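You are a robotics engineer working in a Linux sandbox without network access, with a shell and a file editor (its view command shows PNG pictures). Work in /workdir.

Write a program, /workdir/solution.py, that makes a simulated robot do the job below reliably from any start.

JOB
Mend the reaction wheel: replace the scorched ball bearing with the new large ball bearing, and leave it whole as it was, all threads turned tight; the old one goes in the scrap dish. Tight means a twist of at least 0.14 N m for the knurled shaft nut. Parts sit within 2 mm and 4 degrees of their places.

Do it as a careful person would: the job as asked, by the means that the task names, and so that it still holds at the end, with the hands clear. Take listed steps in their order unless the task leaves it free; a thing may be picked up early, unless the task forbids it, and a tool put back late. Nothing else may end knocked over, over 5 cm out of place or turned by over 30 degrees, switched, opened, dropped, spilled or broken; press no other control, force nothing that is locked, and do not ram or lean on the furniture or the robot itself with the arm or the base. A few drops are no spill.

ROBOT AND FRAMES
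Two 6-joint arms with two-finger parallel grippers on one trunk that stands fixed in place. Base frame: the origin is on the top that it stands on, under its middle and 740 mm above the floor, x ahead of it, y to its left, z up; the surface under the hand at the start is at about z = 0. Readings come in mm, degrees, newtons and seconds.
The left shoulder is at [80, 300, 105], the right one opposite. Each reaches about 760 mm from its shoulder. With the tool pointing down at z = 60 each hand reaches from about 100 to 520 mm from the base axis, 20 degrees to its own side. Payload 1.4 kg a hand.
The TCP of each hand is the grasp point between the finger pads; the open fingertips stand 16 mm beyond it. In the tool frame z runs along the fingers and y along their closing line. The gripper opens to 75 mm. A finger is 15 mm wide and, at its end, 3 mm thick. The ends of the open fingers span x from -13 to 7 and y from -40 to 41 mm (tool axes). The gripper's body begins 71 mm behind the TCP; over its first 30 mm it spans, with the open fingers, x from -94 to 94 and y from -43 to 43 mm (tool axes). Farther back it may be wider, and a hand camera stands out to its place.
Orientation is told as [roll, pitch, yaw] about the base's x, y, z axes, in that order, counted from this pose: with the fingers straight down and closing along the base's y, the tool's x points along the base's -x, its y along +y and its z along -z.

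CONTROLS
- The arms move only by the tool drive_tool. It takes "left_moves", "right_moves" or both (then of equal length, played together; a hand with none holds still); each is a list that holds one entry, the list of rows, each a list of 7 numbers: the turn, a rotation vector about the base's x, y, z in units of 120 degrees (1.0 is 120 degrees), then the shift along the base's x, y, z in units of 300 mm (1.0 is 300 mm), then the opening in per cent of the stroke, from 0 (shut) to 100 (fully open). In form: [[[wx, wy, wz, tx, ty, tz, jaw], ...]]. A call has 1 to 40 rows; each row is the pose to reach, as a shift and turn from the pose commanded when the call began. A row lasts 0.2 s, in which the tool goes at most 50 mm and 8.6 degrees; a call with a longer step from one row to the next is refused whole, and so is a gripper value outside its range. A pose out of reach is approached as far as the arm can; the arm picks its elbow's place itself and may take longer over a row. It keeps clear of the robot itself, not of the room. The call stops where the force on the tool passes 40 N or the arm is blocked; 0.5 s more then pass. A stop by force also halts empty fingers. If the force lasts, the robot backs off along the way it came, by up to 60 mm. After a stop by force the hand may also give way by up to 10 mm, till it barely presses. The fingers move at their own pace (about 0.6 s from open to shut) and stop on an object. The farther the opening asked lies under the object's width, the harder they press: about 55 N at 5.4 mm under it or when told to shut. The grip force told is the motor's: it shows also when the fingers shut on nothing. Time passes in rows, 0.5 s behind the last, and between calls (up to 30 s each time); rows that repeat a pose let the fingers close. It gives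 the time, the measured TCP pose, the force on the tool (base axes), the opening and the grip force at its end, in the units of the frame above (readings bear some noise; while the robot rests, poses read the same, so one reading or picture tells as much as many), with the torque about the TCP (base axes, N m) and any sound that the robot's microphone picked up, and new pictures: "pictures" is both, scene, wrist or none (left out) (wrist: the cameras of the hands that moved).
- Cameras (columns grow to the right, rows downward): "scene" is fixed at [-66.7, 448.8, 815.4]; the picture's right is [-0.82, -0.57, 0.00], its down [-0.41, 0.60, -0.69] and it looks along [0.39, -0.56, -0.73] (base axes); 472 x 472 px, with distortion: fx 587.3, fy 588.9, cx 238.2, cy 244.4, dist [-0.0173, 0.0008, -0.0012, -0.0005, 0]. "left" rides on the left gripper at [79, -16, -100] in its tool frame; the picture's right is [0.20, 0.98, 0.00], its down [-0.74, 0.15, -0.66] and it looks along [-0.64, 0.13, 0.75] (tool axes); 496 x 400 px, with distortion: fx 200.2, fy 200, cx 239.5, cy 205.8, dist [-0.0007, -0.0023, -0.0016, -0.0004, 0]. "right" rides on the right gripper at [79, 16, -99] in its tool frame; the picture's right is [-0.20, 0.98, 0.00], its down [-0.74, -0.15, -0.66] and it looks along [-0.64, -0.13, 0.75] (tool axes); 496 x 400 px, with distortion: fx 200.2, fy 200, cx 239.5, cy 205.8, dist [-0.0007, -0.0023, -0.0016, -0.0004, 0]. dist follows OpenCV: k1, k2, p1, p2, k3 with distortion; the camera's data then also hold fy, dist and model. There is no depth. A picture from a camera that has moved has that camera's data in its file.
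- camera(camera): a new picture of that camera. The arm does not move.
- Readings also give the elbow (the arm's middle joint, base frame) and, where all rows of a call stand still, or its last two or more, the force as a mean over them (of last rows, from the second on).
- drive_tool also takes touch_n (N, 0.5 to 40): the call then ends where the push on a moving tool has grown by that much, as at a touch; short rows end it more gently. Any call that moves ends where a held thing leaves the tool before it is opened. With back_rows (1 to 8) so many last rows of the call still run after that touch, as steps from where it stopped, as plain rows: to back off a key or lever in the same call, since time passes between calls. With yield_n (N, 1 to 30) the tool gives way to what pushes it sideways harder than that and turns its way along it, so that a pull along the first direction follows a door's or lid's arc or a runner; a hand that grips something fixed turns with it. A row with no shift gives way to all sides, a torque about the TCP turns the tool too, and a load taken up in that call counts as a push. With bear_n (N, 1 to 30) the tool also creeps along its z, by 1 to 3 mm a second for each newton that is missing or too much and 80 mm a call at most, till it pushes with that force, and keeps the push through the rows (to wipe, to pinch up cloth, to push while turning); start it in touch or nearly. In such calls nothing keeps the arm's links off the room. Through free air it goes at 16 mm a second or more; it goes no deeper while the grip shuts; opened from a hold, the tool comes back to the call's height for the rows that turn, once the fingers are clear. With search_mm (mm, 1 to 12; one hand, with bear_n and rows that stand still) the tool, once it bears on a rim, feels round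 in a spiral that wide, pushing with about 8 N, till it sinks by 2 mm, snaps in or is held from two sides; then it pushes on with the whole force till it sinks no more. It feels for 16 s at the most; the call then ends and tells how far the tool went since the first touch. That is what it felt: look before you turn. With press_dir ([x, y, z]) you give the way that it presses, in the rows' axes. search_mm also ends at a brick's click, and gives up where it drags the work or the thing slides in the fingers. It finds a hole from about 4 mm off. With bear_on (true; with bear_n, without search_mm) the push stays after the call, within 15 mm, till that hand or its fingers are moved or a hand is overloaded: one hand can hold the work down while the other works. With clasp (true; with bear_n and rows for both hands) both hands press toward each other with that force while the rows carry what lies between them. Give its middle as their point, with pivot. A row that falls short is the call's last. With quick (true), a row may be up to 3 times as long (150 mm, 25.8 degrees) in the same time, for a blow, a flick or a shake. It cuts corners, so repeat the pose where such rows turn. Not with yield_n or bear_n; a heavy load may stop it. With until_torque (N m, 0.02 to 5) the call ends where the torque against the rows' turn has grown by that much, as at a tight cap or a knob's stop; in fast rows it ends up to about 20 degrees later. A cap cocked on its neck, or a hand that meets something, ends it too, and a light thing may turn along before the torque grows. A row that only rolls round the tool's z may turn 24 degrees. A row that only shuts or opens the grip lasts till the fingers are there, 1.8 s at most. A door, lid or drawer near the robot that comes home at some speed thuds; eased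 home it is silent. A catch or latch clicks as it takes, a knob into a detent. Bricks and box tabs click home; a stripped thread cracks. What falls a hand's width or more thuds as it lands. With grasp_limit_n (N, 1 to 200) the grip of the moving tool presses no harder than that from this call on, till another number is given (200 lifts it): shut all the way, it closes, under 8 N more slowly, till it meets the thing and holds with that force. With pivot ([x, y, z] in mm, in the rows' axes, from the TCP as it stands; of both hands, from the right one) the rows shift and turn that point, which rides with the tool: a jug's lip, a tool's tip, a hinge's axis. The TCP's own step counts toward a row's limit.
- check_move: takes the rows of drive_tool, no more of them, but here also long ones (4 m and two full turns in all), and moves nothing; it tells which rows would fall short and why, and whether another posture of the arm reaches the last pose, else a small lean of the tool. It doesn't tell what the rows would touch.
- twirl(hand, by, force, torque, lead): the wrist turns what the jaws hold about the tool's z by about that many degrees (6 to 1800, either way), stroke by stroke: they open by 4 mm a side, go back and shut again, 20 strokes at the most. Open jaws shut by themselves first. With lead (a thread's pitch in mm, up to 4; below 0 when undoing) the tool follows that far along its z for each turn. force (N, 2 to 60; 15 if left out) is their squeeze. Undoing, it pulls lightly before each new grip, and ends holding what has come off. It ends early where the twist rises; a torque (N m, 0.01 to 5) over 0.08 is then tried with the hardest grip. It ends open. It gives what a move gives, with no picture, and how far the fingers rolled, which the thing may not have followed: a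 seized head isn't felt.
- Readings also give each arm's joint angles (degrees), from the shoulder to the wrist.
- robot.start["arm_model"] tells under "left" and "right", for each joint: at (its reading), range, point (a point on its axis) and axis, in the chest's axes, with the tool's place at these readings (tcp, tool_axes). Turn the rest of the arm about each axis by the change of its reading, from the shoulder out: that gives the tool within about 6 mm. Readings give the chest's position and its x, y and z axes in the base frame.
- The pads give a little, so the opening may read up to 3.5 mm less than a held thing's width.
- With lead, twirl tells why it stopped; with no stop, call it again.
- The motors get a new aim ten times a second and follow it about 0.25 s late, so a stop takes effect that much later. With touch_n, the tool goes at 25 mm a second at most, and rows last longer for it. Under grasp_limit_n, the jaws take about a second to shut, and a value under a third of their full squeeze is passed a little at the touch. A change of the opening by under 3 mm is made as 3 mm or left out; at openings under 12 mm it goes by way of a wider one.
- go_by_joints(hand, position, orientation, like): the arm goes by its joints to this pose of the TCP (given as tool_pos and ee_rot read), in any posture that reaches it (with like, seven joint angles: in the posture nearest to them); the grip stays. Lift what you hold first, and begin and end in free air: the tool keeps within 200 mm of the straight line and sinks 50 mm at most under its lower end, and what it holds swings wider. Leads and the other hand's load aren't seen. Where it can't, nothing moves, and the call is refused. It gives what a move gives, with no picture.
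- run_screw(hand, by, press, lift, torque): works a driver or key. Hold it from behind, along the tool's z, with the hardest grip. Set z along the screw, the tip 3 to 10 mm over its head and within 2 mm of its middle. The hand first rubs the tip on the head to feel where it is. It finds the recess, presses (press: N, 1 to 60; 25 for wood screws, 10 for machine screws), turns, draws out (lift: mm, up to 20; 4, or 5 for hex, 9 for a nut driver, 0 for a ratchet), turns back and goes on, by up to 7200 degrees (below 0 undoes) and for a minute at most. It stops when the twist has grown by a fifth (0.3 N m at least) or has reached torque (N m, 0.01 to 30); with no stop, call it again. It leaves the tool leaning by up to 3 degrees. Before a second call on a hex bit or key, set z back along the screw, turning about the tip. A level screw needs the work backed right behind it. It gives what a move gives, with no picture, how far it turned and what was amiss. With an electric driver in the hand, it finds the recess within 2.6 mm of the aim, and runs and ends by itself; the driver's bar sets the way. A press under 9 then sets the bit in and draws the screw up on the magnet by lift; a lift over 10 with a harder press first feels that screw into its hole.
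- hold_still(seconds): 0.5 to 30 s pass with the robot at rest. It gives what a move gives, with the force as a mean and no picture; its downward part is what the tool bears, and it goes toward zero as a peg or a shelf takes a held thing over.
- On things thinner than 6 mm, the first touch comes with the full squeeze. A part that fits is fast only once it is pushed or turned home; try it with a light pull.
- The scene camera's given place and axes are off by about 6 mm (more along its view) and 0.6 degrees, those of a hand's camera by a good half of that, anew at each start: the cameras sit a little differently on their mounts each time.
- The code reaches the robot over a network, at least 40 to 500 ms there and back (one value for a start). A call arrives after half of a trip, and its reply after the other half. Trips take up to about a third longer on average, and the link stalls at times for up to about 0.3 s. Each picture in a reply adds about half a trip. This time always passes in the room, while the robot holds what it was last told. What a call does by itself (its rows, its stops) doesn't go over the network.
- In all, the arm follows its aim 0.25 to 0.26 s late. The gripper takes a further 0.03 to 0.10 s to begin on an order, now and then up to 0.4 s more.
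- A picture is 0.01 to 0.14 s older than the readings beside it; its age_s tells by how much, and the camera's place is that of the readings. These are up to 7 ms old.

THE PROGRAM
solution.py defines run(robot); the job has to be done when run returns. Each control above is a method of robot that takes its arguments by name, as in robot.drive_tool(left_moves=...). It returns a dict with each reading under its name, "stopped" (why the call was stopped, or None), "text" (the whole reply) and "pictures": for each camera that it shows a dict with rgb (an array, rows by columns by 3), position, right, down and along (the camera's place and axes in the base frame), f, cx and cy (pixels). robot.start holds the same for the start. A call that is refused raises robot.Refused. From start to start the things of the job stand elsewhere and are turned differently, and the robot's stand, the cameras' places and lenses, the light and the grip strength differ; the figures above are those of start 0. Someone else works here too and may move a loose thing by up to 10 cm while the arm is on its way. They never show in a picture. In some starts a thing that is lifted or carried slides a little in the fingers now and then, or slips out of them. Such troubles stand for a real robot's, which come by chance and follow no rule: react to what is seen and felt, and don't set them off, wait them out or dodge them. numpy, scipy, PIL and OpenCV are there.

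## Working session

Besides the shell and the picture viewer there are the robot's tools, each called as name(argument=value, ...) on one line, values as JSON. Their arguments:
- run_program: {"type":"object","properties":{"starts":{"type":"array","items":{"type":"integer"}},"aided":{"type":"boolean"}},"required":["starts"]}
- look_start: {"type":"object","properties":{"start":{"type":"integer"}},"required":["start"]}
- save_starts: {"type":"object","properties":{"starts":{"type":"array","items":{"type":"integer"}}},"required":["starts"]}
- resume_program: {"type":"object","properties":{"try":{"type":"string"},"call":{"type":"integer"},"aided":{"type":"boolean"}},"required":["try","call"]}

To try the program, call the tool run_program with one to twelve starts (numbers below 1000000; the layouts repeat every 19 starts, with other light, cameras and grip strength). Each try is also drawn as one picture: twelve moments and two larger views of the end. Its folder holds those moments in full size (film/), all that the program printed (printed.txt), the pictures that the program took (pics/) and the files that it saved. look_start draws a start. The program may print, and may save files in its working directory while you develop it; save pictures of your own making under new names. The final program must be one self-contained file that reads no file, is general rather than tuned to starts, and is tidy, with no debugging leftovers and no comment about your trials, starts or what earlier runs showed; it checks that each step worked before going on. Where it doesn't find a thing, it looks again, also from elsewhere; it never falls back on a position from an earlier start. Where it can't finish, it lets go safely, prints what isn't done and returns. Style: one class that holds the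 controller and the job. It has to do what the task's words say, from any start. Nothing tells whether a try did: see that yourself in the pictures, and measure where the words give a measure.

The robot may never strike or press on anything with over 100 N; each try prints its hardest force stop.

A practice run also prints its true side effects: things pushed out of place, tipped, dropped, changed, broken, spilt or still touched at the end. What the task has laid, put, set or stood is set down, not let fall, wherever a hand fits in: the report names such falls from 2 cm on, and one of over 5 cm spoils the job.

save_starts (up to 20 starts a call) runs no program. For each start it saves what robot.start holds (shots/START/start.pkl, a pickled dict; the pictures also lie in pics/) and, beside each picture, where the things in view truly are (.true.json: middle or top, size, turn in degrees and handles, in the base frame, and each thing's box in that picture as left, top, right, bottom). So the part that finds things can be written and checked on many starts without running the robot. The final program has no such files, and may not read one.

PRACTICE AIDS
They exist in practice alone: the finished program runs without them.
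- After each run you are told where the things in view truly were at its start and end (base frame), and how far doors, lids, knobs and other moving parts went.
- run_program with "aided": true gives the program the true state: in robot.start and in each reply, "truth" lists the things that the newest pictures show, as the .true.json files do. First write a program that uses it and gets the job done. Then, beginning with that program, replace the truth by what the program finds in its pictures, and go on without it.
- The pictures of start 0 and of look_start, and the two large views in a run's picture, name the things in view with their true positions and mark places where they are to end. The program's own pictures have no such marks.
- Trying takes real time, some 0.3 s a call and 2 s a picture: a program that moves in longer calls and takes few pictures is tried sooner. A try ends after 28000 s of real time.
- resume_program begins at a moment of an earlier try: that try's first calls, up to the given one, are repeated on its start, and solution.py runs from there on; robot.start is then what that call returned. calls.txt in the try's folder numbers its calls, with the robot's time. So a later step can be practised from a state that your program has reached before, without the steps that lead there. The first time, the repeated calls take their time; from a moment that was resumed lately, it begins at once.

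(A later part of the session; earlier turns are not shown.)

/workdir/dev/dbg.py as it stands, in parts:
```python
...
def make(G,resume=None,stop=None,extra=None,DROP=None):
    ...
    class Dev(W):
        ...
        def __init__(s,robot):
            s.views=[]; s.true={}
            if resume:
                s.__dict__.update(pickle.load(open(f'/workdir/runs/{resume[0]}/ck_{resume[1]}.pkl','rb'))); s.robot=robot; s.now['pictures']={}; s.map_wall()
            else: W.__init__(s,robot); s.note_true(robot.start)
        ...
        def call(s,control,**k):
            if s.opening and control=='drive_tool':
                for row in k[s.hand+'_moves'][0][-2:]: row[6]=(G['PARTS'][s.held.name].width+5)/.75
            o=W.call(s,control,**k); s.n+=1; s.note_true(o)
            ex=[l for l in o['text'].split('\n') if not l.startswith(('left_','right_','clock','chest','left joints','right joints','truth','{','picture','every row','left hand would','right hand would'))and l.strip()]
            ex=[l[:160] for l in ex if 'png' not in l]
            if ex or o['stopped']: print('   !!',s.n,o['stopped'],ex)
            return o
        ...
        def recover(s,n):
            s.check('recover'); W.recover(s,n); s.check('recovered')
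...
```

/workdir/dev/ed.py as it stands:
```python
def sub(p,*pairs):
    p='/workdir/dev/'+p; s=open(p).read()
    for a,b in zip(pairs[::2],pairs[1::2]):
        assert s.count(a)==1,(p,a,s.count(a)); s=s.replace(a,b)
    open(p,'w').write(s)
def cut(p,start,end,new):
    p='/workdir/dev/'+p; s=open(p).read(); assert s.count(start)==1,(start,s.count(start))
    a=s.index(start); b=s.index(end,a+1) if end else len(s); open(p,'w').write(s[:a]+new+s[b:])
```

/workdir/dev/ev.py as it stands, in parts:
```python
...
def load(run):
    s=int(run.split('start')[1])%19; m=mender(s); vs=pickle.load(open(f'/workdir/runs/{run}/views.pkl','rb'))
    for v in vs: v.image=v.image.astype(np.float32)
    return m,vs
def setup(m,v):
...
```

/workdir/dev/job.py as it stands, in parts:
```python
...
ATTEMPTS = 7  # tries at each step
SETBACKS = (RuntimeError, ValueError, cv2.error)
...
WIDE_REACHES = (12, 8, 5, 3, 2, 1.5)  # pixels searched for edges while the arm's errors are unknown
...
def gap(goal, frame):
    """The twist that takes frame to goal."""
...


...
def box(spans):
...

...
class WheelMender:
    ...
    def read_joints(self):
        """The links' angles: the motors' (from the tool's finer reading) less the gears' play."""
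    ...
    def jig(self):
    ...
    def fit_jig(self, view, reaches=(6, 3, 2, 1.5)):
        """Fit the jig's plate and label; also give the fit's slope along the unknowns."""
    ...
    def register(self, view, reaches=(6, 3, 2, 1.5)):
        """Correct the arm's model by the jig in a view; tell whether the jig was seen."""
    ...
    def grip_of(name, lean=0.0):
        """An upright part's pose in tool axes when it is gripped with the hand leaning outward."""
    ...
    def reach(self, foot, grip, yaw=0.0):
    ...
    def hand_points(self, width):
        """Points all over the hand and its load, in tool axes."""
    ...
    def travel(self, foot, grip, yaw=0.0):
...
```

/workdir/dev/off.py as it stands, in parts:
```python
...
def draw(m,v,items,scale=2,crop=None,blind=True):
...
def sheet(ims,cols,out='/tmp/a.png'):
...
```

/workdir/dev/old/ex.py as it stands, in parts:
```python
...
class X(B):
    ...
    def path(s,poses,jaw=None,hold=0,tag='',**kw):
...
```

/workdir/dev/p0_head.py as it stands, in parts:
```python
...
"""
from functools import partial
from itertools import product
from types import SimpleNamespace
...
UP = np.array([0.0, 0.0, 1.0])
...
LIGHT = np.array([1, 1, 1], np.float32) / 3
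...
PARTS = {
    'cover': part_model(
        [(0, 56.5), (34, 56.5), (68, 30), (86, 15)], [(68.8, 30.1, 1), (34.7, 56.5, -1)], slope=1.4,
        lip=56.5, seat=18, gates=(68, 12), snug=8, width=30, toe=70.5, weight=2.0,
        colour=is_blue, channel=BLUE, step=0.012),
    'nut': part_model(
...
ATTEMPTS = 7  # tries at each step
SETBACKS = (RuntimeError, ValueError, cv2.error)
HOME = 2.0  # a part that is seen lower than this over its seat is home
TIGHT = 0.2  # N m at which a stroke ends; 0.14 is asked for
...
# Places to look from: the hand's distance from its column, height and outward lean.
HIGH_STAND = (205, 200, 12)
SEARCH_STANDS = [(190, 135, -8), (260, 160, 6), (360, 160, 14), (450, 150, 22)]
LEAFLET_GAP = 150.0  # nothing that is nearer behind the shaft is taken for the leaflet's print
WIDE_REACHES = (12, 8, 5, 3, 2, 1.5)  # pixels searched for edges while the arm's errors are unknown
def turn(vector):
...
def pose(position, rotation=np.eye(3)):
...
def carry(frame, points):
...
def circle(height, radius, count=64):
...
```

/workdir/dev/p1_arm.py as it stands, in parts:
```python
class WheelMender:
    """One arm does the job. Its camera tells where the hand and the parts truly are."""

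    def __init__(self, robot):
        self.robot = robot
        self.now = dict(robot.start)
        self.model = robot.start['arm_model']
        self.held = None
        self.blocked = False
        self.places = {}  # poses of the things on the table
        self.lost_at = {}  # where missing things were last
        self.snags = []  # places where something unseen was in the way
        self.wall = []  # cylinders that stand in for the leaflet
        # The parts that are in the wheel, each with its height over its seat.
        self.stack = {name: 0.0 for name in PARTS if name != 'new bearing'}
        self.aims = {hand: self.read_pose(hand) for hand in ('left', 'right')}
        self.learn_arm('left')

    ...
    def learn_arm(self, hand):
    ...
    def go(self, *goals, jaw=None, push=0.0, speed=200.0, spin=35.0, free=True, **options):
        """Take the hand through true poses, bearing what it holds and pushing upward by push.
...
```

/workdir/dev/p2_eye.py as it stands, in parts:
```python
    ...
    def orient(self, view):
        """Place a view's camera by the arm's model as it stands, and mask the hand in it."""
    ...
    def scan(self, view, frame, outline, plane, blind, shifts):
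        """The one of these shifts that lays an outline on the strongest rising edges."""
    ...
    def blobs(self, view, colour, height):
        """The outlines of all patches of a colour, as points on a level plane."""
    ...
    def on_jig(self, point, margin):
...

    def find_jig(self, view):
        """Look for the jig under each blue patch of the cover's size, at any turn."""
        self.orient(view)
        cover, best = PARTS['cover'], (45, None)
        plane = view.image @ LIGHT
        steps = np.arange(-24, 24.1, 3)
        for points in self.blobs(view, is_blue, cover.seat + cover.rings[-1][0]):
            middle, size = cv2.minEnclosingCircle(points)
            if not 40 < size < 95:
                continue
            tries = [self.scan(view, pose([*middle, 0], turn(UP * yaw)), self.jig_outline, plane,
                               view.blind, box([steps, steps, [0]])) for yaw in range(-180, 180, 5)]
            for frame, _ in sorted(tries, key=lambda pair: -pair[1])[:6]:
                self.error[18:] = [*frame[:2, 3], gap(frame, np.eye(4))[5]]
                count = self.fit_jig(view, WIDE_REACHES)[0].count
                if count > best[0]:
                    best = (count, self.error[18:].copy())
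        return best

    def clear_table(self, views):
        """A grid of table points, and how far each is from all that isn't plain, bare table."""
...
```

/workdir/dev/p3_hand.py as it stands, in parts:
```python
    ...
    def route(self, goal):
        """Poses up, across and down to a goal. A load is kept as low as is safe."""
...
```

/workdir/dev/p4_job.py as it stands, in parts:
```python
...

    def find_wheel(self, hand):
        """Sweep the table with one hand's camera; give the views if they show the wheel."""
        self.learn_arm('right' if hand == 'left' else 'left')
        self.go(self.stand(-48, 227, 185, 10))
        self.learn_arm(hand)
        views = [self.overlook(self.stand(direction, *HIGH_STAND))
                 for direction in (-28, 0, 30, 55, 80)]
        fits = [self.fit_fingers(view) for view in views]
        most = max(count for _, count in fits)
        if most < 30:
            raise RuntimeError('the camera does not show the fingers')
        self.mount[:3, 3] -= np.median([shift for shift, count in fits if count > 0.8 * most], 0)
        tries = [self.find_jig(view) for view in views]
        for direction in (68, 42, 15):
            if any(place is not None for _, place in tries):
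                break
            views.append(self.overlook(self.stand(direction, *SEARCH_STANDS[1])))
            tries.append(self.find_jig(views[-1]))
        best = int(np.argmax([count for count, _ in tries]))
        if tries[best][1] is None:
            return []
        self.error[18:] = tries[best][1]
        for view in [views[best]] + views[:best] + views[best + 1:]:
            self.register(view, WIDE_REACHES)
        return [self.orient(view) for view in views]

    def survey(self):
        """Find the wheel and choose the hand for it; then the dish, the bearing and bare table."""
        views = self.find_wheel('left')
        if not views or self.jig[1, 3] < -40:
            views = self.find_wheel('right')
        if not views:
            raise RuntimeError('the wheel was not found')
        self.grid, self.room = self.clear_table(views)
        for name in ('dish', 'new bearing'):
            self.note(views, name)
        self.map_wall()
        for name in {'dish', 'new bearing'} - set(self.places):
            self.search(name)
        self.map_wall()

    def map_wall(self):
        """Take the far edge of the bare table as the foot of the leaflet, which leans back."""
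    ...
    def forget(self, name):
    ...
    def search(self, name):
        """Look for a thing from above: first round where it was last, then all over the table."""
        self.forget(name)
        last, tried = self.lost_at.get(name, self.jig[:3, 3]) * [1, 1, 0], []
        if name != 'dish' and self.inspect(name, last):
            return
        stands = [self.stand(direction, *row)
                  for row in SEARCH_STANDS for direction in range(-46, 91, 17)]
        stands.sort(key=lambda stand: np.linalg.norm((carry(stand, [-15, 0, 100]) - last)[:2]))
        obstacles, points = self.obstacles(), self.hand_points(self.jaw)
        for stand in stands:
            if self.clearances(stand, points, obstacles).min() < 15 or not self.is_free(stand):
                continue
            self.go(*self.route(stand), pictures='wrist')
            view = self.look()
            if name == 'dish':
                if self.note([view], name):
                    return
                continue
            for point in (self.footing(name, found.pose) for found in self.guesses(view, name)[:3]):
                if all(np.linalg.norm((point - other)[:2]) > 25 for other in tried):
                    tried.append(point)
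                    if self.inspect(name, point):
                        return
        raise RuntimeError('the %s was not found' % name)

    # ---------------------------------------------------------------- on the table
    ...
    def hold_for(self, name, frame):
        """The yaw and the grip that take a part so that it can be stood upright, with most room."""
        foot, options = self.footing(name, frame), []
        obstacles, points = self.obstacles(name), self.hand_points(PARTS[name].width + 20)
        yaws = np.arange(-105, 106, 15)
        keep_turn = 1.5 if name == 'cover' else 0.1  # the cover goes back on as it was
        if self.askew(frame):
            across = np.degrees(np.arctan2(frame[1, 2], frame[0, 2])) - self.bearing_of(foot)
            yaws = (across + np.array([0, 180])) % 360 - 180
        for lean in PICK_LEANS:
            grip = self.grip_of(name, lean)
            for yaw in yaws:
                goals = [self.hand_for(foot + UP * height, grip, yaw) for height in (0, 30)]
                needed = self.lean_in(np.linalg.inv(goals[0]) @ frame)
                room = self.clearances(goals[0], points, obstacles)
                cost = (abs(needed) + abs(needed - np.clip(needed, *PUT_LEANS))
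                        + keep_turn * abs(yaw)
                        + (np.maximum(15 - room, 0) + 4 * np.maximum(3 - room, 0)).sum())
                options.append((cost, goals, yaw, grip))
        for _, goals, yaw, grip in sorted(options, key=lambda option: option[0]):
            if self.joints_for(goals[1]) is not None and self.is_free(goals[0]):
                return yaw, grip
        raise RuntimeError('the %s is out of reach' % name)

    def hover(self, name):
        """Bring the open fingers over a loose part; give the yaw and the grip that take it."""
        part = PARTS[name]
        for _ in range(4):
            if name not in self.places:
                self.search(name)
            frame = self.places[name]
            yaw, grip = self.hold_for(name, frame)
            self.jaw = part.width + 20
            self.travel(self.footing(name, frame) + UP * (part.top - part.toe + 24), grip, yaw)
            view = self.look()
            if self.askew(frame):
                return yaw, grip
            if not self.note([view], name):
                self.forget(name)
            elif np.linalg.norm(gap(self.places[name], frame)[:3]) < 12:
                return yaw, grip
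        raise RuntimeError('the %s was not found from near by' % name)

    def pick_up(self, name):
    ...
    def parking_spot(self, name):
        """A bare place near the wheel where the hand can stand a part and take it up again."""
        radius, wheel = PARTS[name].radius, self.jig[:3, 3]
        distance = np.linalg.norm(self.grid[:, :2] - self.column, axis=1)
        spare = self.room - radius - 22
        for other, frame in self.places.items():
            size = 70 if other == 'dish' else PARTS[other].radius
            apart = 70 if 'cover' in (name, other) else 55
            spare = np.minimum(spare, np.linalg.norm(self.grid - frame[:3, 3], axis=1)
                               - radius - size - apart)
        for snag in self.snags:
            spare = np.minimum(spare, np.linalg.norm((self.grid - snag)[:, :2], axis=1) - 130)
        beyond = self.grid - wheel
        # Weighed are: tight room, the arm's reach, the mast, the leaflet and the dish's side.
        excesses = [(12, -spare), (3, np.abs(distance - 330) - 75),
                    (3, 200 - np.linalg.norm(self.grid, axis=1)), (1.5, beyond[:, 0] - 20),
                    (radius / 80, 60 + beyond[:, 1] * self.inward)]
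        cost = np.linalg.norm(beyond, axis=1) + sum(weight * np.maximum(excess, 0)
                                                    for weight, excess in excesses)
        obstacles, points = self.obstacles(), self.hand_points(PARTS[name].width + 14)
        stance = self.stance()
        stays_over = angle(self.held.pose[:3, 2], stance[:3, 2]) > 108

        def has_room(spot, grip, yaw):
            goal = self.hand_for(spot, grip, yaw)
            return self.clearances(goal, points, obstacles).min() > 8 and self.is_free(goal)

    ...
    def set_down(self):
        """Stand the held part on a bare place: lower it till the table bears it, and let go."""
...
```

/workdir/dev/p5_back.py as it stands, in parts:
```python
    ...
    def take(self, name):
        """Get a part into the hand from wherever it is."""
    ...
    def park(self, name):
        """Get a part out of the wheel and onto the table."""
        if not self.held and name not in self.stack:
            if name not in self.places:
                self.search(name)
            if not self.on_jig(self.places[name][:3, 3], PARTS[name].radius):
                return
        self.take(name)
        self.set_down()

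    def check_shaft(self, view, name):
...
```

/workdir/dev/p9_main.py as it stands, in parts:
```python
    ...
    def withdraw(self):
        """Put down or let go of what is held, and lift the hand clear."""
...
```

```bash
cd /workdir/dev; cat > /tmp/e1.py <<'E'
import sys; sys.path.insert(0,'/workdir/dev')
from ed import *
sub('p0_head.py',
"from functools import partial\n","from copy import copy\nfrom functools import partial\n",
"SETBACKS = (RuntimeError, ValueError, cv2.error)\n",
"SETBACKS = (RuntimeError, LookupError, ValueError, cv2.error)  # LookupError: a part is astray\n",
"HIGH_STAND = (205, 200, 12)\n","HIGH_STAND = (205, 200, 12)\n",
"LEAFLET_GAP =","REST = (-48, 227, 185, 10)  # where the idle hand waits; its direction comes first\nOTHER = {'left': 'right', 'right': 'left'}\nLEAFLET_GAP =")
sub('p1_arm.py','''"""One arm does the job. Its camera tells where the hand and the parts truly are."""''',
'''"""One arm does the job. Its camera tells where the hand and the parts truly are.

    The other arm only helps when a dropped part has rolled out of the first one's reach.
    """''',
"for hand in ('left', 'right')}","for hand in OTHER}")
cut('p2_eye.py','    def find_jig(self, view):','            tries = [self.scan(view, pose([*middle, 0], turn(UP * yaw)), self.jig_outline',
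'''    def find_jig(self, view, known):
        """Look for the jig at any turn: round its known place, or else under the blue cover."""
        self.orient(view)
        cover, best = PARTS['cover'], (45, None)
        plane = view.image @ LIGHT
        steps = np.arange(-24, 24.1, 3)
        if known is None:
            patches = self.blobs(view, is_blue, cover.seat + cover.rings[-1][0])
            middles = [middle for middle, size in map(cv2.minEnclosingCircle, patches)
                       if 40 < size < 95]
        else:
            middles = (known + circle(0, 30, 4))[:, :2]
        for middle in middles:
''')
sub('p4_job.py',
'''    def find_wheel(self, hand):
        """Sweep the table with one hand's camera; give the views if they show the wheel."""
        self.learn_arm('right' if hand == 'left' else 'left')
        self.go(self.stand(-48, 227, 185, 10))
''','''    def find_wheel(self, hand, known=None):
        """Sweep the table with one hand's camera; give the views if they show the wheel."""
        self.learn_arm(OTHER[hand])
        self.go(self.stand(*REST))
''',
"tries = [self.find_jig(view) for view in views]","tries = [self.find_jig(view, known) for view in views]",
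"tries.append(self.find_jig(views[-1]))","tries.append(self.find_jig(views[-1], known))",
"""        self.grid, self.room = self.clear_table(views)
""","""        self.main_column = self.column
        self.grid, self.room = self.clear_table(views)
""",
"""        for name in {'dish', 'new bearing'} - set(self.places):
            self.search(name)
""","""        for name in ('dish', 'new bearing'):
            self.locate(name)
""",
'''        stands = [self.stand(direction, *row)
                  for row in SEARCH_STANDS for direction in range(-46, 91, 17)]
        stands.sort(key=lambda stand: np.linalg.norm((carry(stand, [-15, 0, 100]) - last)[:2]))
        obstacles, points = self.obstacles(), self.hand_points(self.jaw)
        for stand in stands:
''','''        plans = [(direction, *row) for row in SEARCH_STANDS for direction in range(-46, 91, 17)]
        plans.sort(key=lambda plan: np.linalg.norm(
            (carry(self.stand(*plan), [-15, 0, 100]) - last)[:2]))
        obstacles, points = self.obstacles(), self.hand_points(self.jaw)
        for stand in (self.stand(*plan) for plan in plans):
''',
'''        raise RuntimeError('the %s was not found' % name)
''','''        raise LookupError('the %s was not found' % name)

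    def locate(self, name):
        if name not in self.places:
            self.search(name)
        return self.places[name]
''',
"raise RuntimeError('the %s is out of reach' % name)","raise LookupError('the %s is out of reach' % name)",
'''            if name not in self.places:
                self.search(name)
            frame = self.places[name]
''','''            frame = self.locate(name)
''',
'''        distance = np.linalg.norm(self.grid[:, :2] - self.column, axis=1)
        spare''','''        spare''',
'''        beyond = self.grid - wheel
        # Weighed are: tight room, the arm's reach, the mast, the leaflet and the dish's side.
        excesses = [(12, -spare), (3, np.abs(distance - 330) - 75),
                    (3, 200 - np.linalg.norm(self.grid, axis=1)), (1.5, beyond[:, 0] - 20),
                    (radius / 80, 60 + beyond[:, 1] * self.inward)]
''','''        beyond = self.grid - wheel
        # Weighed are: tight room, the mast, the leaflet, the dish's side and the arms' reach.
        excesses = [(12, -spare), (3, 200 - np.linalg.norm(self.grid, axis=1)),
                    (1.5, beyond[:, 0] - 20), (radius / 80, 60 + beyond[:, 1] * self.inward)]
        excesses += [(1.5, np.abs(np.linalg.norm(self.grid[:, :2] - column, axis=1) - 330) - 75)
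                     for column in (self.column, self.main_column)]
''',
'''        if name not in self.places:
            self.search(name)
        if self.on_jig(self.places[name][:3, 3], 20):
            return False
        self.travel(self.places[name][:3, 3] * [1, 1, 0] + UP * 56, self.grip_of(name))
''','''        place = self.locate(name)[:3, 3] * [1, 1, 0]
        if self.on_jig(place, 20) or not self.in_reach(place):
            return False
        self.travel(place + UP * 56, self.grip_of(name))
''')
sub('p5_back.py','''        if not self.held and name not in self.stack:
            if name not in self.places:
                self.search(name)
            if not self.on_jig(self.places[name][:3, 3], PARTS[name].radius):
                return
        self.take(name)
        self.set_down()
''','''        if (self.held or name in self.stack
                or self.on_jig(self.locate(name)[:3, 3], PARTS[name].radius)):
            self.take(name)
            self.set_down()
''')
E
grep -n "def " p9_main.py
```

```text
4:    def recover(self, name):
19:    def persist(self, action, name):
30:    def withdraw(self):
39:    def steps(self):
53:    def work(self):
68:def run(robot):
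```

```bash
cd /workdir/dev; python3 - <<'E'
s=open('/tmp/e1.py').read()
s=s.replace("if self.on_jig(place, 20) or not self.in_reach(place):","if self.on_jig(place, 20) or np.linalg.norm(place - self.locate('dish')[:3, 3]) > 150:")
s=s.replace("  # LookupError: a part is astray","")
s+='''
sub('p4_job.py',"foot = self.places['dish'][:3, 3] * [1, 1, 0]","foot = self.locate('dish')[:3, 3] * [1, 1, 0]")
sub('p3_hand.py',"raise RuntimeError('a place is out of reach')","raise LookupError('a place is out of reach')")
cut('p9_main.py','    def persist(self, action, name):','    def withdraw(self):',
"""    def ask_other_hand(self, name):
        \\"\\"\\"Have the other arm bring a loose part nearer that this one cannot find or get at.\\"\\"\\"
        self.forget(name)
        self.go(*self.route(self.stand(*REST)))
        helper = copy(self)
        try:
            if helper.find_wheel(OTHER[self.hand], self.jig[:3, 3]):
                helper.pick_up(name)
                helper.set_down()
        except SETBACKS as error:
            print('The other hand could not help, as %s.' % error)
        helper.withdraw()
        helper.go(*helper.route(helper.stand(*REST)))
        self.forget(name)
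        self.read_joints()

    def persist(self, action, name):
        setback = None
        for _ in range(ATTEMPTS):
            try:
                if setback:
                    print('Trying again, as %s.' % setback)
                    self.recover(name)
                if isinstance(setback, LookupError) and name not in self.stack:
                    self.ask_other_hand(name)
                return action(name)
            except SETBACKS as error:
                setback = error
        raise setback

""")
'''
open('/tmp/e1.py','w').write(s)
E
python3 /tmp/e1.py && python3 - <<'E'
import sys; sys.path.insert(0,'/workdir/dev')
from ed import *
sub('dbg.py',"        n=0\n","        N=[0]\n        n=property(lambda s:s.N[0])\n",
"s.robot=robot; s.now['pictures']={}; s.map_wall()","s.robot=robot; s.now['pictures']={}; s.map_wall(); s.__dict__.pop('n',0); s.N[0]=resume[1]; s.main_column=s.column",
"o=W.call(s,control,**k); s.n+=1;","o=W.call(s,control,**k); s.N[0]+=1;")
E
python3 mk.py resume=034_start47:344; sed -n 1,50p p9_main.py
```

```text
    # ---------------------------------------------------------------- the job

    def recover(self, name):
        """After a setback: empty the hand, and find out whether the part is in the wheel."""
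        if self.held and name not in self.stack:
            if self.blocked and not self.on_jig(self.load_foot(), 0):
                self.snags.append(self.load_foot())
            self.rise(max(self.clear_height(name) - self.load_height(), 0))
            self.set_down()
            return
        self.held = None
        self.set_jaw(min(max(self.width, PARTS[name].width) + 14, 75))
        self.rise(max(140 - self.tool[2, 3], 0))
        if name not in self.places:
            self.travel(self.over_seat('cover', 50), self.shaft_grip('cover'))
            self.check_shaft(self.look(), name)

    def ask_other_hand(self, name):
        """Have the other arm bring a loose part nearer that this one cannot find or get at."""
        self.forget(name)
        self.go(*self.route(self.stand(*REST)))
        helper = copy(self)
        try:
            if helper.find_wheel(OTHER[self.hand], self.jig[:3, 3]):
                helper.pick_up(name)
                helper.set_down()
        except SETBACKS as error:
            print('The other hand could not help, as %s.' % error)
        helper.withdraw()
        helper.go(*helper.route(helper.stand(*REST)))
        self.forget(name)
        self.read_joints()

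    def persist(self, action, name):
        setback = None
        for _ in range(ATTEMPTS):
            try:
                if setback:
                    print('Trying again, as %s.' % setback)
                    self.recover(name)
                if isinstance(setback, LookupError) and name not in self.stack:
                    self.ask_other_hand(name)
                return action(name)
            except SETBACKS as error:
                setback = error
        raise setback

    def withdraw(self):
        """Put down or let go of what is held, and lift the hand clear."""
```

resume_program(try="034_start47", call=344, aided=true)

```text
start 47: the program ran to its end; ended at 1575 s after 1513 calls; force stops 0; side effects: none; picture: runs/035_start47/film.png
truly, at the start (base frame, mm): large ball bearing middle [212.0, -89.0, 5.0], turned -63.0 degrees; wheel cover middle [170.0, 80.0, 61.0], turned -90.0 degrees; scrap dish inside top [220.0, -210.0, 4.0], turned -90.0 degrees; scrap dish middle [220.0, -210.0, 11.0], turned -90.0 degrees; leaflet middle [395.0, -40.0, 133.0], turned -84.0 degrees
truly, at the end (base frame, mm): flywheel middle [170.0, 80.0, 41.0], turned -90.0 degrees; small ball bearing middle [170.0, 80.0, 59.0], turned -90.0 degrees; knurled shaft nut middle [28.0, -61.0, 7.0], turned -125.0 degrees; wheel cover middle [283.0, 285.0, 43.0], turned -43.0 degrees; scorched ball bearing middle [225.0, -213.0, 9.0], turned -96.0 degrees; scrap dish inside top [218.0, -211.0, 4.0], turned -89.0 degrees; scrap dish middle [218.0, -211.0, 11.0], turned -89.0 degrees; metal wrist band middle [97.0, -720.0, 30.0], turned -90.0 degrees; wrist band tester test button middle [247.0, -835.0, 83.0], slid to -0.0 (shut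 0.0, open 5.0); leaflet middle [395.0, -40.0, 133.0], turned -84.0 degrees; metal wrist band middle [97.0, -862.0, 30.0], turned -60.0 degrees
truly, parts that move: wrist band tester test button slides from 0 (shut) to 5 (open) mm: -0 at the start, -0 to -0 on the way, -0 at the end
 178 true [-142 -141 7] tilt 180
Trying again, as the nut is out of reach.
== recover: checkpoint 1184 t=977 bi
   TRUTH large bal [0 0] z26 tilt0 | wheel cov [113 205] z0 tilt0 | scrap dis [48 -291] z0 tilt0 | flywheel [0 0] z27 tilt0 | small bal [0 0] z54 tilt0 | knurled s [-142 -141] z0 tilt180 | scorched  [55 -293] z4 tilt0
## inspect nut 1193-1199 at [-172 -159] est - true [-142 -141 7] tilt 180
## inspect nut 1201-1207 at [-169 -138] est [-169 -153 21] tilt 177 true [-142 -141 7] tilt 180
The other hand could not help, as the nut is out of reach.
## inspect nut 1384-1386 at [-155 -135] est - true [-142 -141 7] tilt 180
## inspect nut 1388-1395 at [-145 -149] est [-144 -142 9] tilt 178 true [-142 -141 7] tilt 180
Trying again, as the nut is out of reach.
== recover: checkpoint 1579 t=1258 b
   TRUTH large bal [0 0] z26 tilt0 | wheel cov [113 205] z0 tilt0 | scrap dis [48 -291] z0 tilt0 | flywheel [0 0] z27 tilt0 | small bal [0 0] z54 tilt0 | knurled s [-142 -141] z0 tilt180 | scorched  [55 -293] z4 tilt0
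## inspect nut 1588-1595 at [-169 -161] est - true [-142 -141 7] tilt 180
## inspect nut 1597-1603 at [-171 -141] est [-176 -151 18] tilt 168 true [-142 -141 7] tilt 180
The other hand could not help, as the nut is out of reach.
## inspect nut 1620-1622 at [-159 -135] est - true [-142 -141 7] tilt 180
## inspect nut 1624-1630 at [-144 -146] est [-144 -142 8] tilt 178 true [-142 -141 7] tilt 180
## hold nut yaw -75 lean -35
Trying again, as a move was cut short: left hand out of reach, approached as far as the arm can.
== recover: checkpoint 1665 t=1491 b
   TRUTH large bal [0 0] z26 tilt0 | wheel cov [113 205] z0 tilt0 | scrap dis [48 -291] z0 tilt0 | flywheel [0 0] z27 tilt0 | small bal [0 0] z54 tilt0 | knurled s [-142 -141] z0 tilt180 | scorched  [55 -293] z4 tilt0
Trying again, as the nut is out of reach.
== recover: checkpoint 1852 t=1493 b
   TRUTH large bal [0 0] z26 tilt0 | wheel cov [113 205] z0 tilt0 | scrap dis [48 -291] z0 tilt0 | flywheel [0 0] z27 tilt0 | small bal [0 0] z54 tilt0 | knurled s [-142 -141] z0 tilt180 | scorched  [55 -293] z4 tilt0
Stopped, as a move was cut short: left hand out of reach, approached as far as the arm can. Not done: tighten the nut, fit the cover, see that the old bearing is still in the dish.
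   TRUTH large bal [0 0] z26 tilt0 | wheel cov [113 205] z0 tilt0 | scrap dis [48 -291] z0 tilt0 | flywheel [0 0] z27 tilt0 | small bal [0 0] z54 tilt0 | knurled s [-142 -141] z0 tilt180 | scorched  [55 -293] z4 tilt0
```

```bash
cd /workdir; grep -v "fit nut" runs/035_start47/log.txt | cut -c1-190 | sed -n 1,75p
```

```text
== tighten the nut: checkpoint 344 t=382 bias [0.06 -0.21 -0.10 -0.11 -0.02 0.10] lag [0.33 0.55 0.51 0.32 0.53 0.40] err [-0.3 0.5 -0.7 -0.7 -1.3 -3.6] jig [175.4 79.0 -0.2] {'dish': '[49 -
   TRUTH large bal [0 0] z26 tilt0 | wheel cov [113 205] z0 tilt0 | scrap dis [48 -291] z0 tilt0 | flywheel [0 0] z27 tilt0 | small bal [0 0] z54 tilt0 | knurled s [-142 -141] z0 tilt180 | s
Trying again, as the nut is out of reach.
== recover: checkpoint 528 t=382 bias [0.06 -0.21 -0.10 -0.11 -0.02 0.10] lag [0.33 0.55 0.51 0.32 0.53 0.40] err [-0.3 0.5 -0.7 -0.7 -1.3 -3.6] jig [175.4 79.0 -0.2] {'dish': '[49 -291]', '
   TRUTH large bal [0 0] z26 tilt0 | wheel cov [113 205] z0 tilt0 | scrap dis [48 -291] z0 tilt0 | flywheel [0 0] z27 tilt0 | small bal [0 0] z54 tilt0 | knurled s [-142 -141] z0 tilt180 | s
 529 jaw 57.7 -> 57.7 0.1 moved [-1.5 -1.1 0.7 -0.2 0.1 -0.2]
 530 t533 go [-1.8 0.3 140.0] miss [-0.1 0.5 0.7 -0.1 -0.1 -0.2] F [-1.1 1.2 -1.6] Tz 0.03 w 57.7 
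== recovered: checkpoint 530 t=533 bias [0.06 -0.21 -0.10 -0.11 -0.02 0.10] lag [0.33 0.55 0.51 0.32 0.53 0.40] err [-0.3 0.5 -0.7 -0.7 -1.3 -3.6] jig [175.4 79.0 -0.2] {'dish': '[49 -291]',
   TRUTH large bal [0 0] z26 tilt0 | wheel cov [113 205] z0 tilt0 | scrap dis [48 -291] z0 tilt0 | flywheel [0 0] z27 tilt0 | small bal [0 0] z54 tilt0 | knurled s [-142 -141] z0 tilt180 | s
 531 t539 go [34.9 389.7 185.0] miss [-0.5 -0.5 -0.2 -0.1 -0.3 -0.1] F [-0.3 -1.5 -1.8] Tz -0.02 w 57.7 
 532 t540 go [211.9 468.6 185.0] miss [0.6 0.8 -1.1 0.2 -0.2 0.3] F [0.4 0.0 -1.0] Tz 0.05 w 57.7 
 533 t542 go [241.0 -396.3 200.0] miss [-1.4 -2.3 0.0 -0.1 0.2 -0.2] F [-0.2 0.6 -1.9] Tz 0.00 w 74.9 {'jaw': 75}
 534 t545 go [265.0 -300.1 200.0] miss [-0.8 0.9 2.5 0.1 -0.5 -0.2] F [-2.7 0.4 -0.7] Tz -0.01 w 74.9 {'jaw': 75}
 535 t548 go [237.5 -197.6 200.0] miss [-0.2 -0.1 0.6 0.0 0.0 0.0] F [-0.1 -0.7 -0.8] Tz 0.06 w 74.9 {'jaw': 75}
 536 t550 go [177.6 -132.2 200.0] miss [-1.4 -0.5 -0.9 -0.1 -0.1 0.3] F [-0.8 -1.2 -1.9] Tz -0.01 w 74.9 {'jaw': 75}
 537 t552 go [95.6 -98.2 200.0] miss [-1.2 -0.6 0.1 0.2 0.1 0.0] F [-0.5 -1.9 -1.4] Tz 0.01 w 74.9 {'jaw': 75}
     reg True [-14.67 -16.26 1.23 0.58 0.63 -4.18]
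     reg False 
     reg False 
     reg True [-11.33 -25.09 13.96 2.32 -0.22 0.34]
     reg True [0.51 18.54 3.48 0.14 -0.88 0.29]
 539 t564 go [-143.2 -189.8 61.6] miss [1.3 -0.4 -0.5 -0.1 0.0 -0.4] F [0.3 -1.0 1.8] Tz -0.01 w 74.9 
     reg False 
 541 t572 go [-138.8 -226.3 85.0] miss [0.5 0.5 -1.0 -0.1 0.1 -0.4] F [0.8 0.3 1.6] Tz 0.01 w 74.9 
     reg True [-0.16 6.49 1.44 0.29 1.26 -0.81]
 543 t581 go [-130.8 -225.5 61.6] miss [-0.1 0.3 0.3 -0.0 0.1 -0.1] F [-0.3 -0.9 0.8] Tz 0.02 w 74.9 
     reg False 
## inspect nut 537-543 at [-172 -159] est - true [-142 -141 7] tilt 180
 545 t588 go [-60.8 -223.9 135.0] miss [0.2 -0.1 0.1 -0.2 -0.4 -0.4] F [-1.1 -1.5 -0.3] Tz 0.03 w 74.9 
     reg True [-0.45 2.23 3.88 0.60 2.27 -0.53]
 547 t595 go [-138.9 -206.7 129.4] miss [-0.9 -0.3 0.4 0.2 0.3 0.1] F [1.2 1.2 -0.2] Tz -0.02 w 74.9 
     reg True [5.61 1.98 -0.19 0.29 -0.85 -0.38]
 549 t599 go [-135.8 -254.3 88.4] miss [-0.5 -1.1 0.7 -0.7 -0.2 0.3] F [-0.1 0.8 1.5] Tz -0.01 w 74.9 
     reg True [-4.09 -1.34 -4.80 -2.81 0.03 1.36]
 554 t609 go [-124.3 -250.8 108.4] miss [0.0 1.3 -0.7 -0.1 -0.0 -0.1] F [-0.1 0.7 1.1] Tz -0.02 w 74.9 
     reg False 
## inspect nut 545-554 at [-163 -148] est - true [-142 -141 7] tilt 180
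 556 t617 go [-40.9 -151.5 160.0] miss [0.5 0.2 0.0 0.1 -0.1 -0.1] F [-0.7 -2.3 -1.5] Tz 0.00 w 74.9 
     reg True [4.23 1.11 1.19 0.16 -0.61 -0.75]
 558 t620 go [-3.6 -237.9 135.0] miss [0.7 -1.5 0.3 0.0 -0.2 -0.0] F [0.8 -0.2 -0.4] Tz -0.03 w 74.9 
     reg True [-3.60 -6.96 1.62 0.23 1.31 0.42]
 560 t622 go [30.8 -176.2 160.0] miss [1.1 -0.3 -0.4 -0.0 0.0 -0.1] F [-0.7 -2.4 -0.9] Tz 0.03 w 74.9 
     reg True [4.84 -1.72 0.14 -0.34 -0.65 -0.38]
 562 t625 go [-20.6 -50.4 160.0] miss [0.2 -0.3 -1.7 -0.2 -0.0 -0.0] F [0.7 0.7 -0.5] Tz 0.00 w 74.9 
     reg False 
 564 t629 go [38.3 -271.3 135.0] miss [0.6 0.2 0.5 0.1 -0.0 -0.1] F [-0.4 -0.3 -0.6] Tz 0.00 w 74.9 
     reg True [-2.96 5.53 -0.46 -1.46 1.23 0.36]
 566 t632 go [90.3 -222.4 160.0] miss [-0.4 -0.5 0.9 0.1 -0.3 0.2] F [-1.0 1.2 0.1] Tz -0.03 w 74.9 
     reg True [4.80 -1.91 -0.19 -1.19 -1.38 -0.63]
 568 t635 go [68.9 -317.7 135.0] miss [0.6 -0.6 0.5 -0.1 0.2 -0.2] F [2.3 1.1 1.0] Tz -0.01 w 74.9 
     reg True [-3.25 0.36 -0.33 1.08 0.44 -0.17]
 570 t639 go [80.7 -88.7 160.0] miss [0.7 1.1 -0.0 0.1 -0.1 0.0] F [-1.1 -2.2 -1.5] Tz -0.04 w 74.9 
     reg False 
 572 t642 go [3.5 38.9 150.0] miss [-0.9 0.1 -1.9 -0.3 0.1 -0.0] F [-0.4 -3.2 -2.3] Tz -0.03 w 74.9 
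     reg False 
 574 t647 go [-29.5 -2.4 113.5] miss [-2.3 0.7 1.4 0.3 0.1 0.1] F [0.3 1.7 1.0] Tz 0.02 w 74.9 
     reg False 
 576 t652 go [-30.7 -9.1 112.0] miss [0.6 -0.9 4.0 0.2 -0.2 -0.1] F [0.7 1.9 0.9] Tz -0.01 w 74.9 
     reg False 
 578 t657 go [-24.3 -6.8 112.0] miss [-3.0 0.6 -1.3 0.1 0.3 0.5] F [-0.1 0.2 0.2] Tz -0.04 w 74.9 
     reg False 
## inspect nut 572-578 at [-30 -1] est - true [-142 -141 7] tilt 180
 581 t670 go [36.5 -527.1 135.0] miss [0.5 -0.9 1.6 -0.3 -0.1 0.1] F [1.7 -0.4 1.5] Tz -0.01 w 74.9 
     reg False 
The other hand could not help, as the nut was not found.
 582 jaw 75 -> 74.9 0.0 moved [-0.1 0.1 -0.0 0.0 0.0 -0.0]
 583 t673 go [35.9 -526.1 165.0] miss [0.8 -2.1 1.1 -0.7 -0.2 0.2] F [-0.4 -0.5 -0.8] Tz 0.01 w 74.9 
 584 t675 go [58.2 -557.9 185.0] miss [0.7 -1.4 1.0 -0.5 -0.5 -0.3] F [1.0 0.0 -0.8] Tz -0.02 w 74.9 
 596 t689 go [-145.0 -184.7 124.7] miss [0.7 -0.2 -2.4 0.2 -0.1 -0.2] F [0.0 4.3 -1.4] Tz 0.01 w 74.5 
     reg False 
 598 t697 go [-142.7 -187.8 64.5] miss [-0.5 0.6 -2.4 0.8 -0.1 0.2] F [0.5 -1.3 1.3] Tz 0.05 w 74.5 
     reg True [-0.41 -0.59 -0.05 0.05 0.08 0.02]
## inspect nut 584-598 at [-144 -142] est [-144 -142 8] tilt 178 true [-142 -141 7] tilt 180
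Trying again, as the nut is out of reach.
== recover: checkpoint 783 t=697 bias [-0.01 -0.03 0.04 -0.10 -0.09 0.03] lag [0.34 0.64 0.30 0.18 0.38 0.48] err [-0.3 0.6 -0.8 -0.7 -1.3 -3.6] jig [175.4 79.0 -0.2] {'dish': '[49 -291]', '
```

View /workdir/runs/035_start47/film.png

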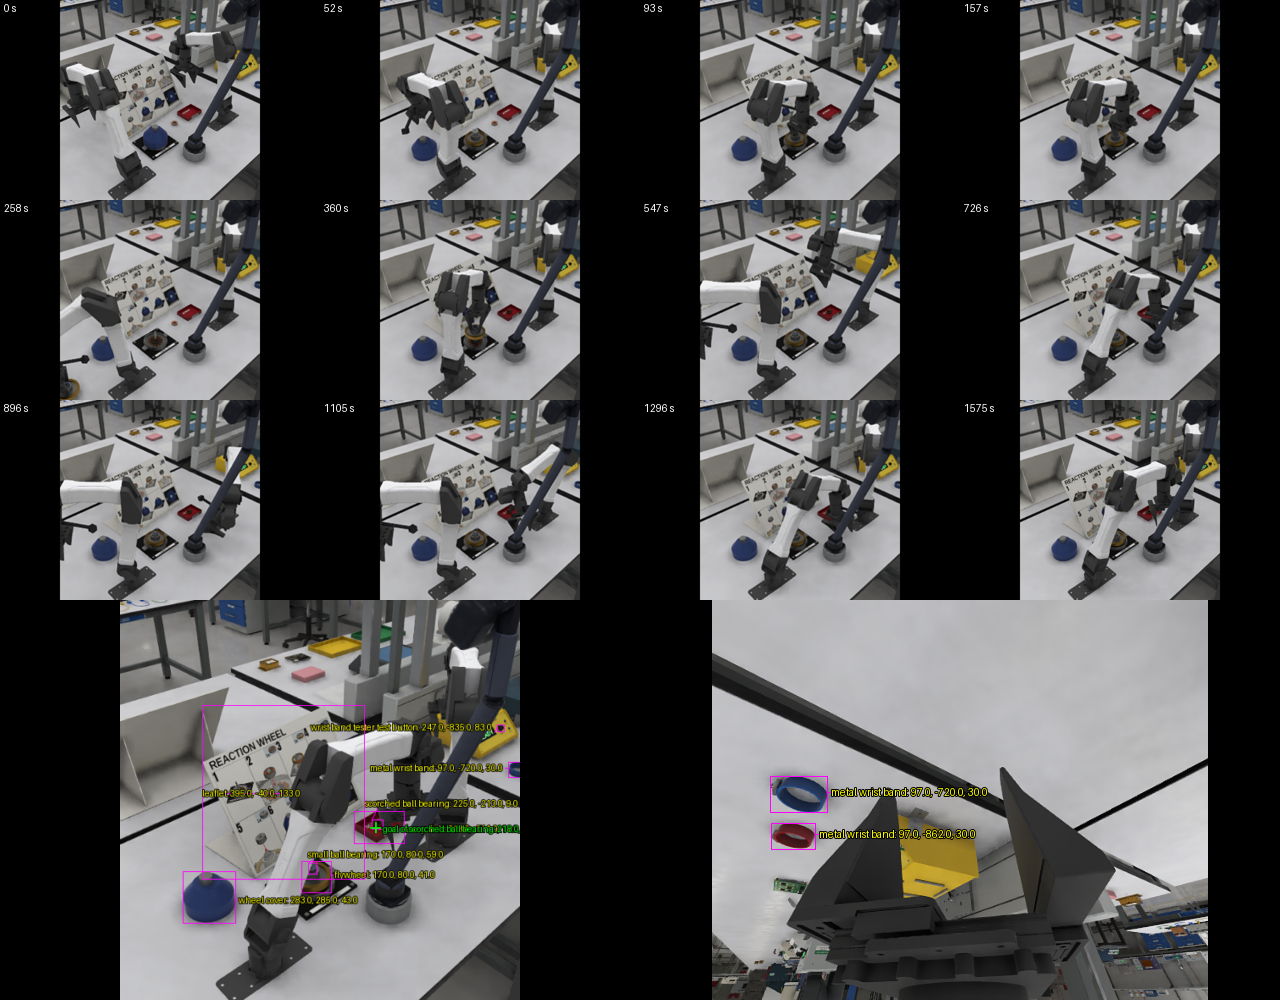

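```bash
cd /workdir/dev; cat > /tmp/t1.py <<'E'
import sys; sys.path.insert(0,'/workdir/dev')
from ev import *
m,vs=load('035_start47')
ims=[]
for k,v in enumerate(vs[:12]):
    print(k,v.n,v.jig[:2,3],gap(v.jig,np.eye(4))[5],v.mount[:3,3])
for k in (0,3,4,6,8,9):
    v=vs[k]; setup(m,v)
    ims.append(draw(m,v,[(v.jig,m.jig_outline)],1))
sheet(ims,3)
E
python3 /tmp/t1.py
```

```text
0 537 [175.96  85.58] -1.192011528333745 [ 77.52  20.63 -97.11]
1 537 [175.96  85.58] -1.192011528333745 [ 77.52  20.63 -97.11]
2 537 [175.96  85.58] -1.192011528333745 [ 77.52  20.63 -97.11]
3 537 [232.39 102.44] -13.822025733228045 [ 77.52  20.63 -97.11]
4 537 [204.2   98.41] -7.583173135069972 [ 77.52  20.63 -97.11]
5 539 [204.2   98.41] -7.583173135069972 [ 77.52  20.63 -97.11]
6 541 [203.18  96.39] -7.011869980737364 [ 77.52  20.63 -97.11]
7 543 [203.18  96.39] -7.011869980737364 [ 77.52  20.63 -97.11]
8 545 [194.62  96.51] -5.566073857104185 [ 77.52  20.63 -97.11]
9 547 [192.21  95.3 ] -5.430480787602547 [ 77.52  20.63 -97.11]
10 549 [189.39  96.09] -4.790263309714686 [ 77.52  20.63 -97.11]
11 554 [189.39  96.09] -4.790263309714686 [ 77.52  20.63 -97.11]
```

View /tmp/a.png

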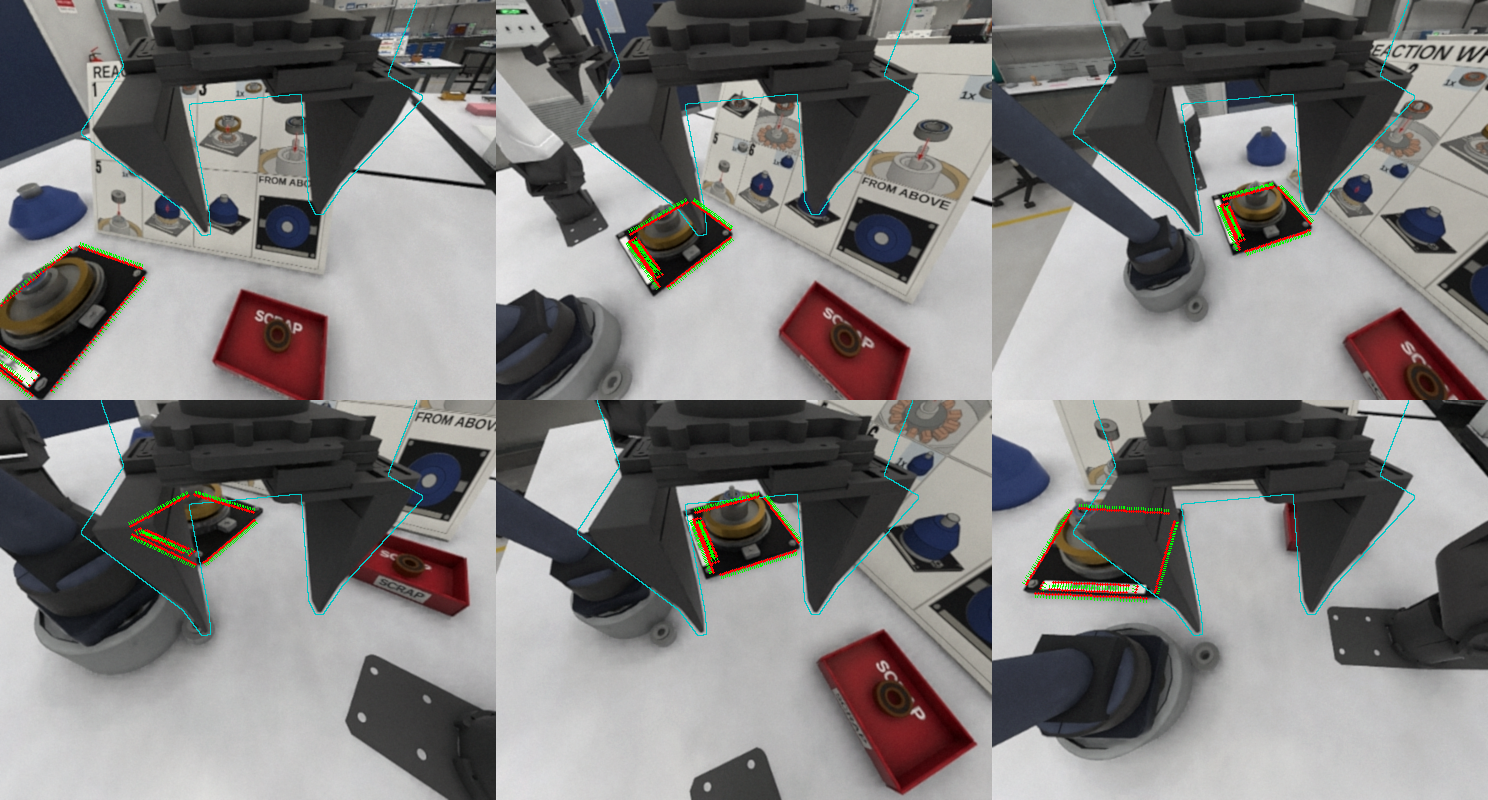

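```bash
cd /workdir/dev; cat > /tmp/t3.py <<'E'
import sys; sys.path.insert(0,'/workdir/dev')
from ev import *
m,vs=load('035_start47')
groups={}
for v in vs: groups.setdefault(v.n,[]).append(v)
groups=[g for g in groups.values() if len(g)>=5]
for g in groups:
  for mode in ('wide','scan','mid'):
    m.learn_arm('right'); m.mount=g[0].mount; m.stack=dict(g[0].stack)
    c,e=m.find_jig(g[0],np.array([175.4,79,0])); m.error[18:]=e
    out=[]
    for v in g:
        R=WIDE_REACHES if mode=='wide' or v is g[0] else (8,5,3,2,1.5) if mode=='mid' else (4,3,2,1.5)
        if mode=='scan' and v is not g[0]:
            m.orient(v); st=np.arange(-30,30.1,2)
            T,sc=m.scan(v,m.jig,m.jig_outline,v.image@LIGHT,v.blind,box([st,st,[0]]))
            out.append('[shift %s]'%(T[:2,3]-m.jig[:2,3]).round())
        f=m.fit_jig(v,R)[0]; r=m.register(v,R); out.append('%d/%.2f %s %s'%(f.count,f.share,r,m.error[18:].round()))
    print(mode,' | '.join(out), m.error[:6].round(1))
E
python3 /tmp/t3.py
```

```text
wide 128/0.99 True [176.  86.  -1.] | 0/0.00 False [176.  86.  -1.] | 0/0.00 False [176.  86.  -1.] | 83/0.69 True [233. 103. -14.] | 90/0.55 True [204.  98.  -8.] [ 2.3 -1.2 -1.9  2.1  1.6  8.6]
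scan 128/0.99 True [176.  86.  -1.] | [shift [-30. -30.]] | 0/0.00 False [176.  86.  -1.] | [shift [ 30. -26.]] | 0/0.00 False [176.  86.  -1.] | [shift [-2.  6.]] | 107/0.63 True [170.  83.  -0.] | [shift [-4.  6.]] | 92/0.56 True [168.  82.  -0.] [-0.1 -0.3  0.   0.9 -0.8 -0.9]
mid 128/0.99 True [176.  86.  -1.] | 0/0.00 False [176.  86.  -1.] | 0/0.00 False [176.  86.  -1.] | 105/0.61 True [170.  83.  -0.] | 92/0.56 True [168.  82.  -0.] [-0.1 -0.3  0.   0.9 -0.8 -0.9]
wide 133/0.99 True [177.  87.  -1.] | 0/0.00 False [177.  87.  -1.] | 0/0.00 False [177.  87.  -1.] | 86/0.64 True [234. 104. -14.] | 85/0.52 True [204. 100.  -7.] [ 2.4 -1.2 -1.8  1.9  1.4  8.5]
scan 133/0.99 True [177.  87.  -1.] | [shift [-30. -30.]] | 0/0.00 False [177.  87.  -1.] | [shift [ 28. -14.]] | 0/0.00 False [177.  87.  -1.] | [shift [-6.  6.]] | 109/0.62 True [168.  83.   0.] | [shift [0. 6.]] | 89/0.55 True [168.  82.  -0.] [-0.2 -0.4  0.2  0.7 -0.9 -1. ]
mid 133/0.99 True [177.  87.  -1.] | 0/0.00 False [177.  87.  -1.] | 0/0.00 False [177.  87.  -1.] | 86/0.64 True [234. 104. -14.] | 55/0.34 False [234. 104. -14.] [ 0.6 -1.2 -1.1  1.2  1.3 13.3]
wide 136/0.99 True [176.  86.  -1.] | 0/0.00 False [176.  86.  -1.] | 0/0.00 False [176.  86.  -1.] | 89/0.70 True [234. 102. -14.] | 94/0.57 True [204.  99.  -8.] [ 2.3 -1.2 -2.   2.2  1.5  8.7]
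scan 136/0.99 True [176.  86.  -1.] | [shift [-30. -30.]] | 0/0.00 False [176.  86.  -1.] | [shift [ 24. -22.]] | 0/0.00 False [176.  86.  -1.] | [shift [-4.  6.]] | 109/0.62 True [170.  83.  -0.] | [shift [-2.  6.]] | 95/0.58 True [167.  82.   0.] [-0.1 -0.4  0.1  0.8 -0.9 -1. ]
mid 136/0.99 True [176.  86.  -1.] | 0/0.00 False [176.  86.  -1.] | 0/0.00 False [176.  86.  -1.] | 109/0.62 True [170.  83.  -0.] | 95/0.58 True [192.  93.  -3.] [-0.3  1.4 -1.  -0.8 -0.5  1.9]
wide 131/0.99 True [177.  86.  -1.] | 0/0.00 False [177.  86.  -1.] | 0/0.00 False [177.  86.  -1.] | 79/0.66 True [233. 102. -14.] | 87/0.52 True [207.  97.  -8.] [ 2.  -1.3 -2.   2.3  1.6  8.9]
scan 131/0.99 True [177.  86.  -1.] | [shift [-30. -30.]] | 0/0.00 False [177.  86.  -1.] | [shift [ 30. -16.]] | 0/0.00 False [177.  86.  -1.] | [shift [-2.  6.]] | 102/0.60 True [169.  83.   0.] | [shift [-2.  6.]] | 90/0.56 True [168.  82.  -0.] [-0.1 -0.4  0.1  0.8 -0.9 -0.8]
mid 131/0.99 True [177.  86.  -1.] | 0/0.00 False [177.  86.  -1.] | 0/0.00 False [177.  86.  -1.] | 102/0.60 True [169.  83.   0.] | 90/0.56 True [189.  93.  -3.] [-0.3  1.3 -0.8 -0.8 -0.7  1.5]
```

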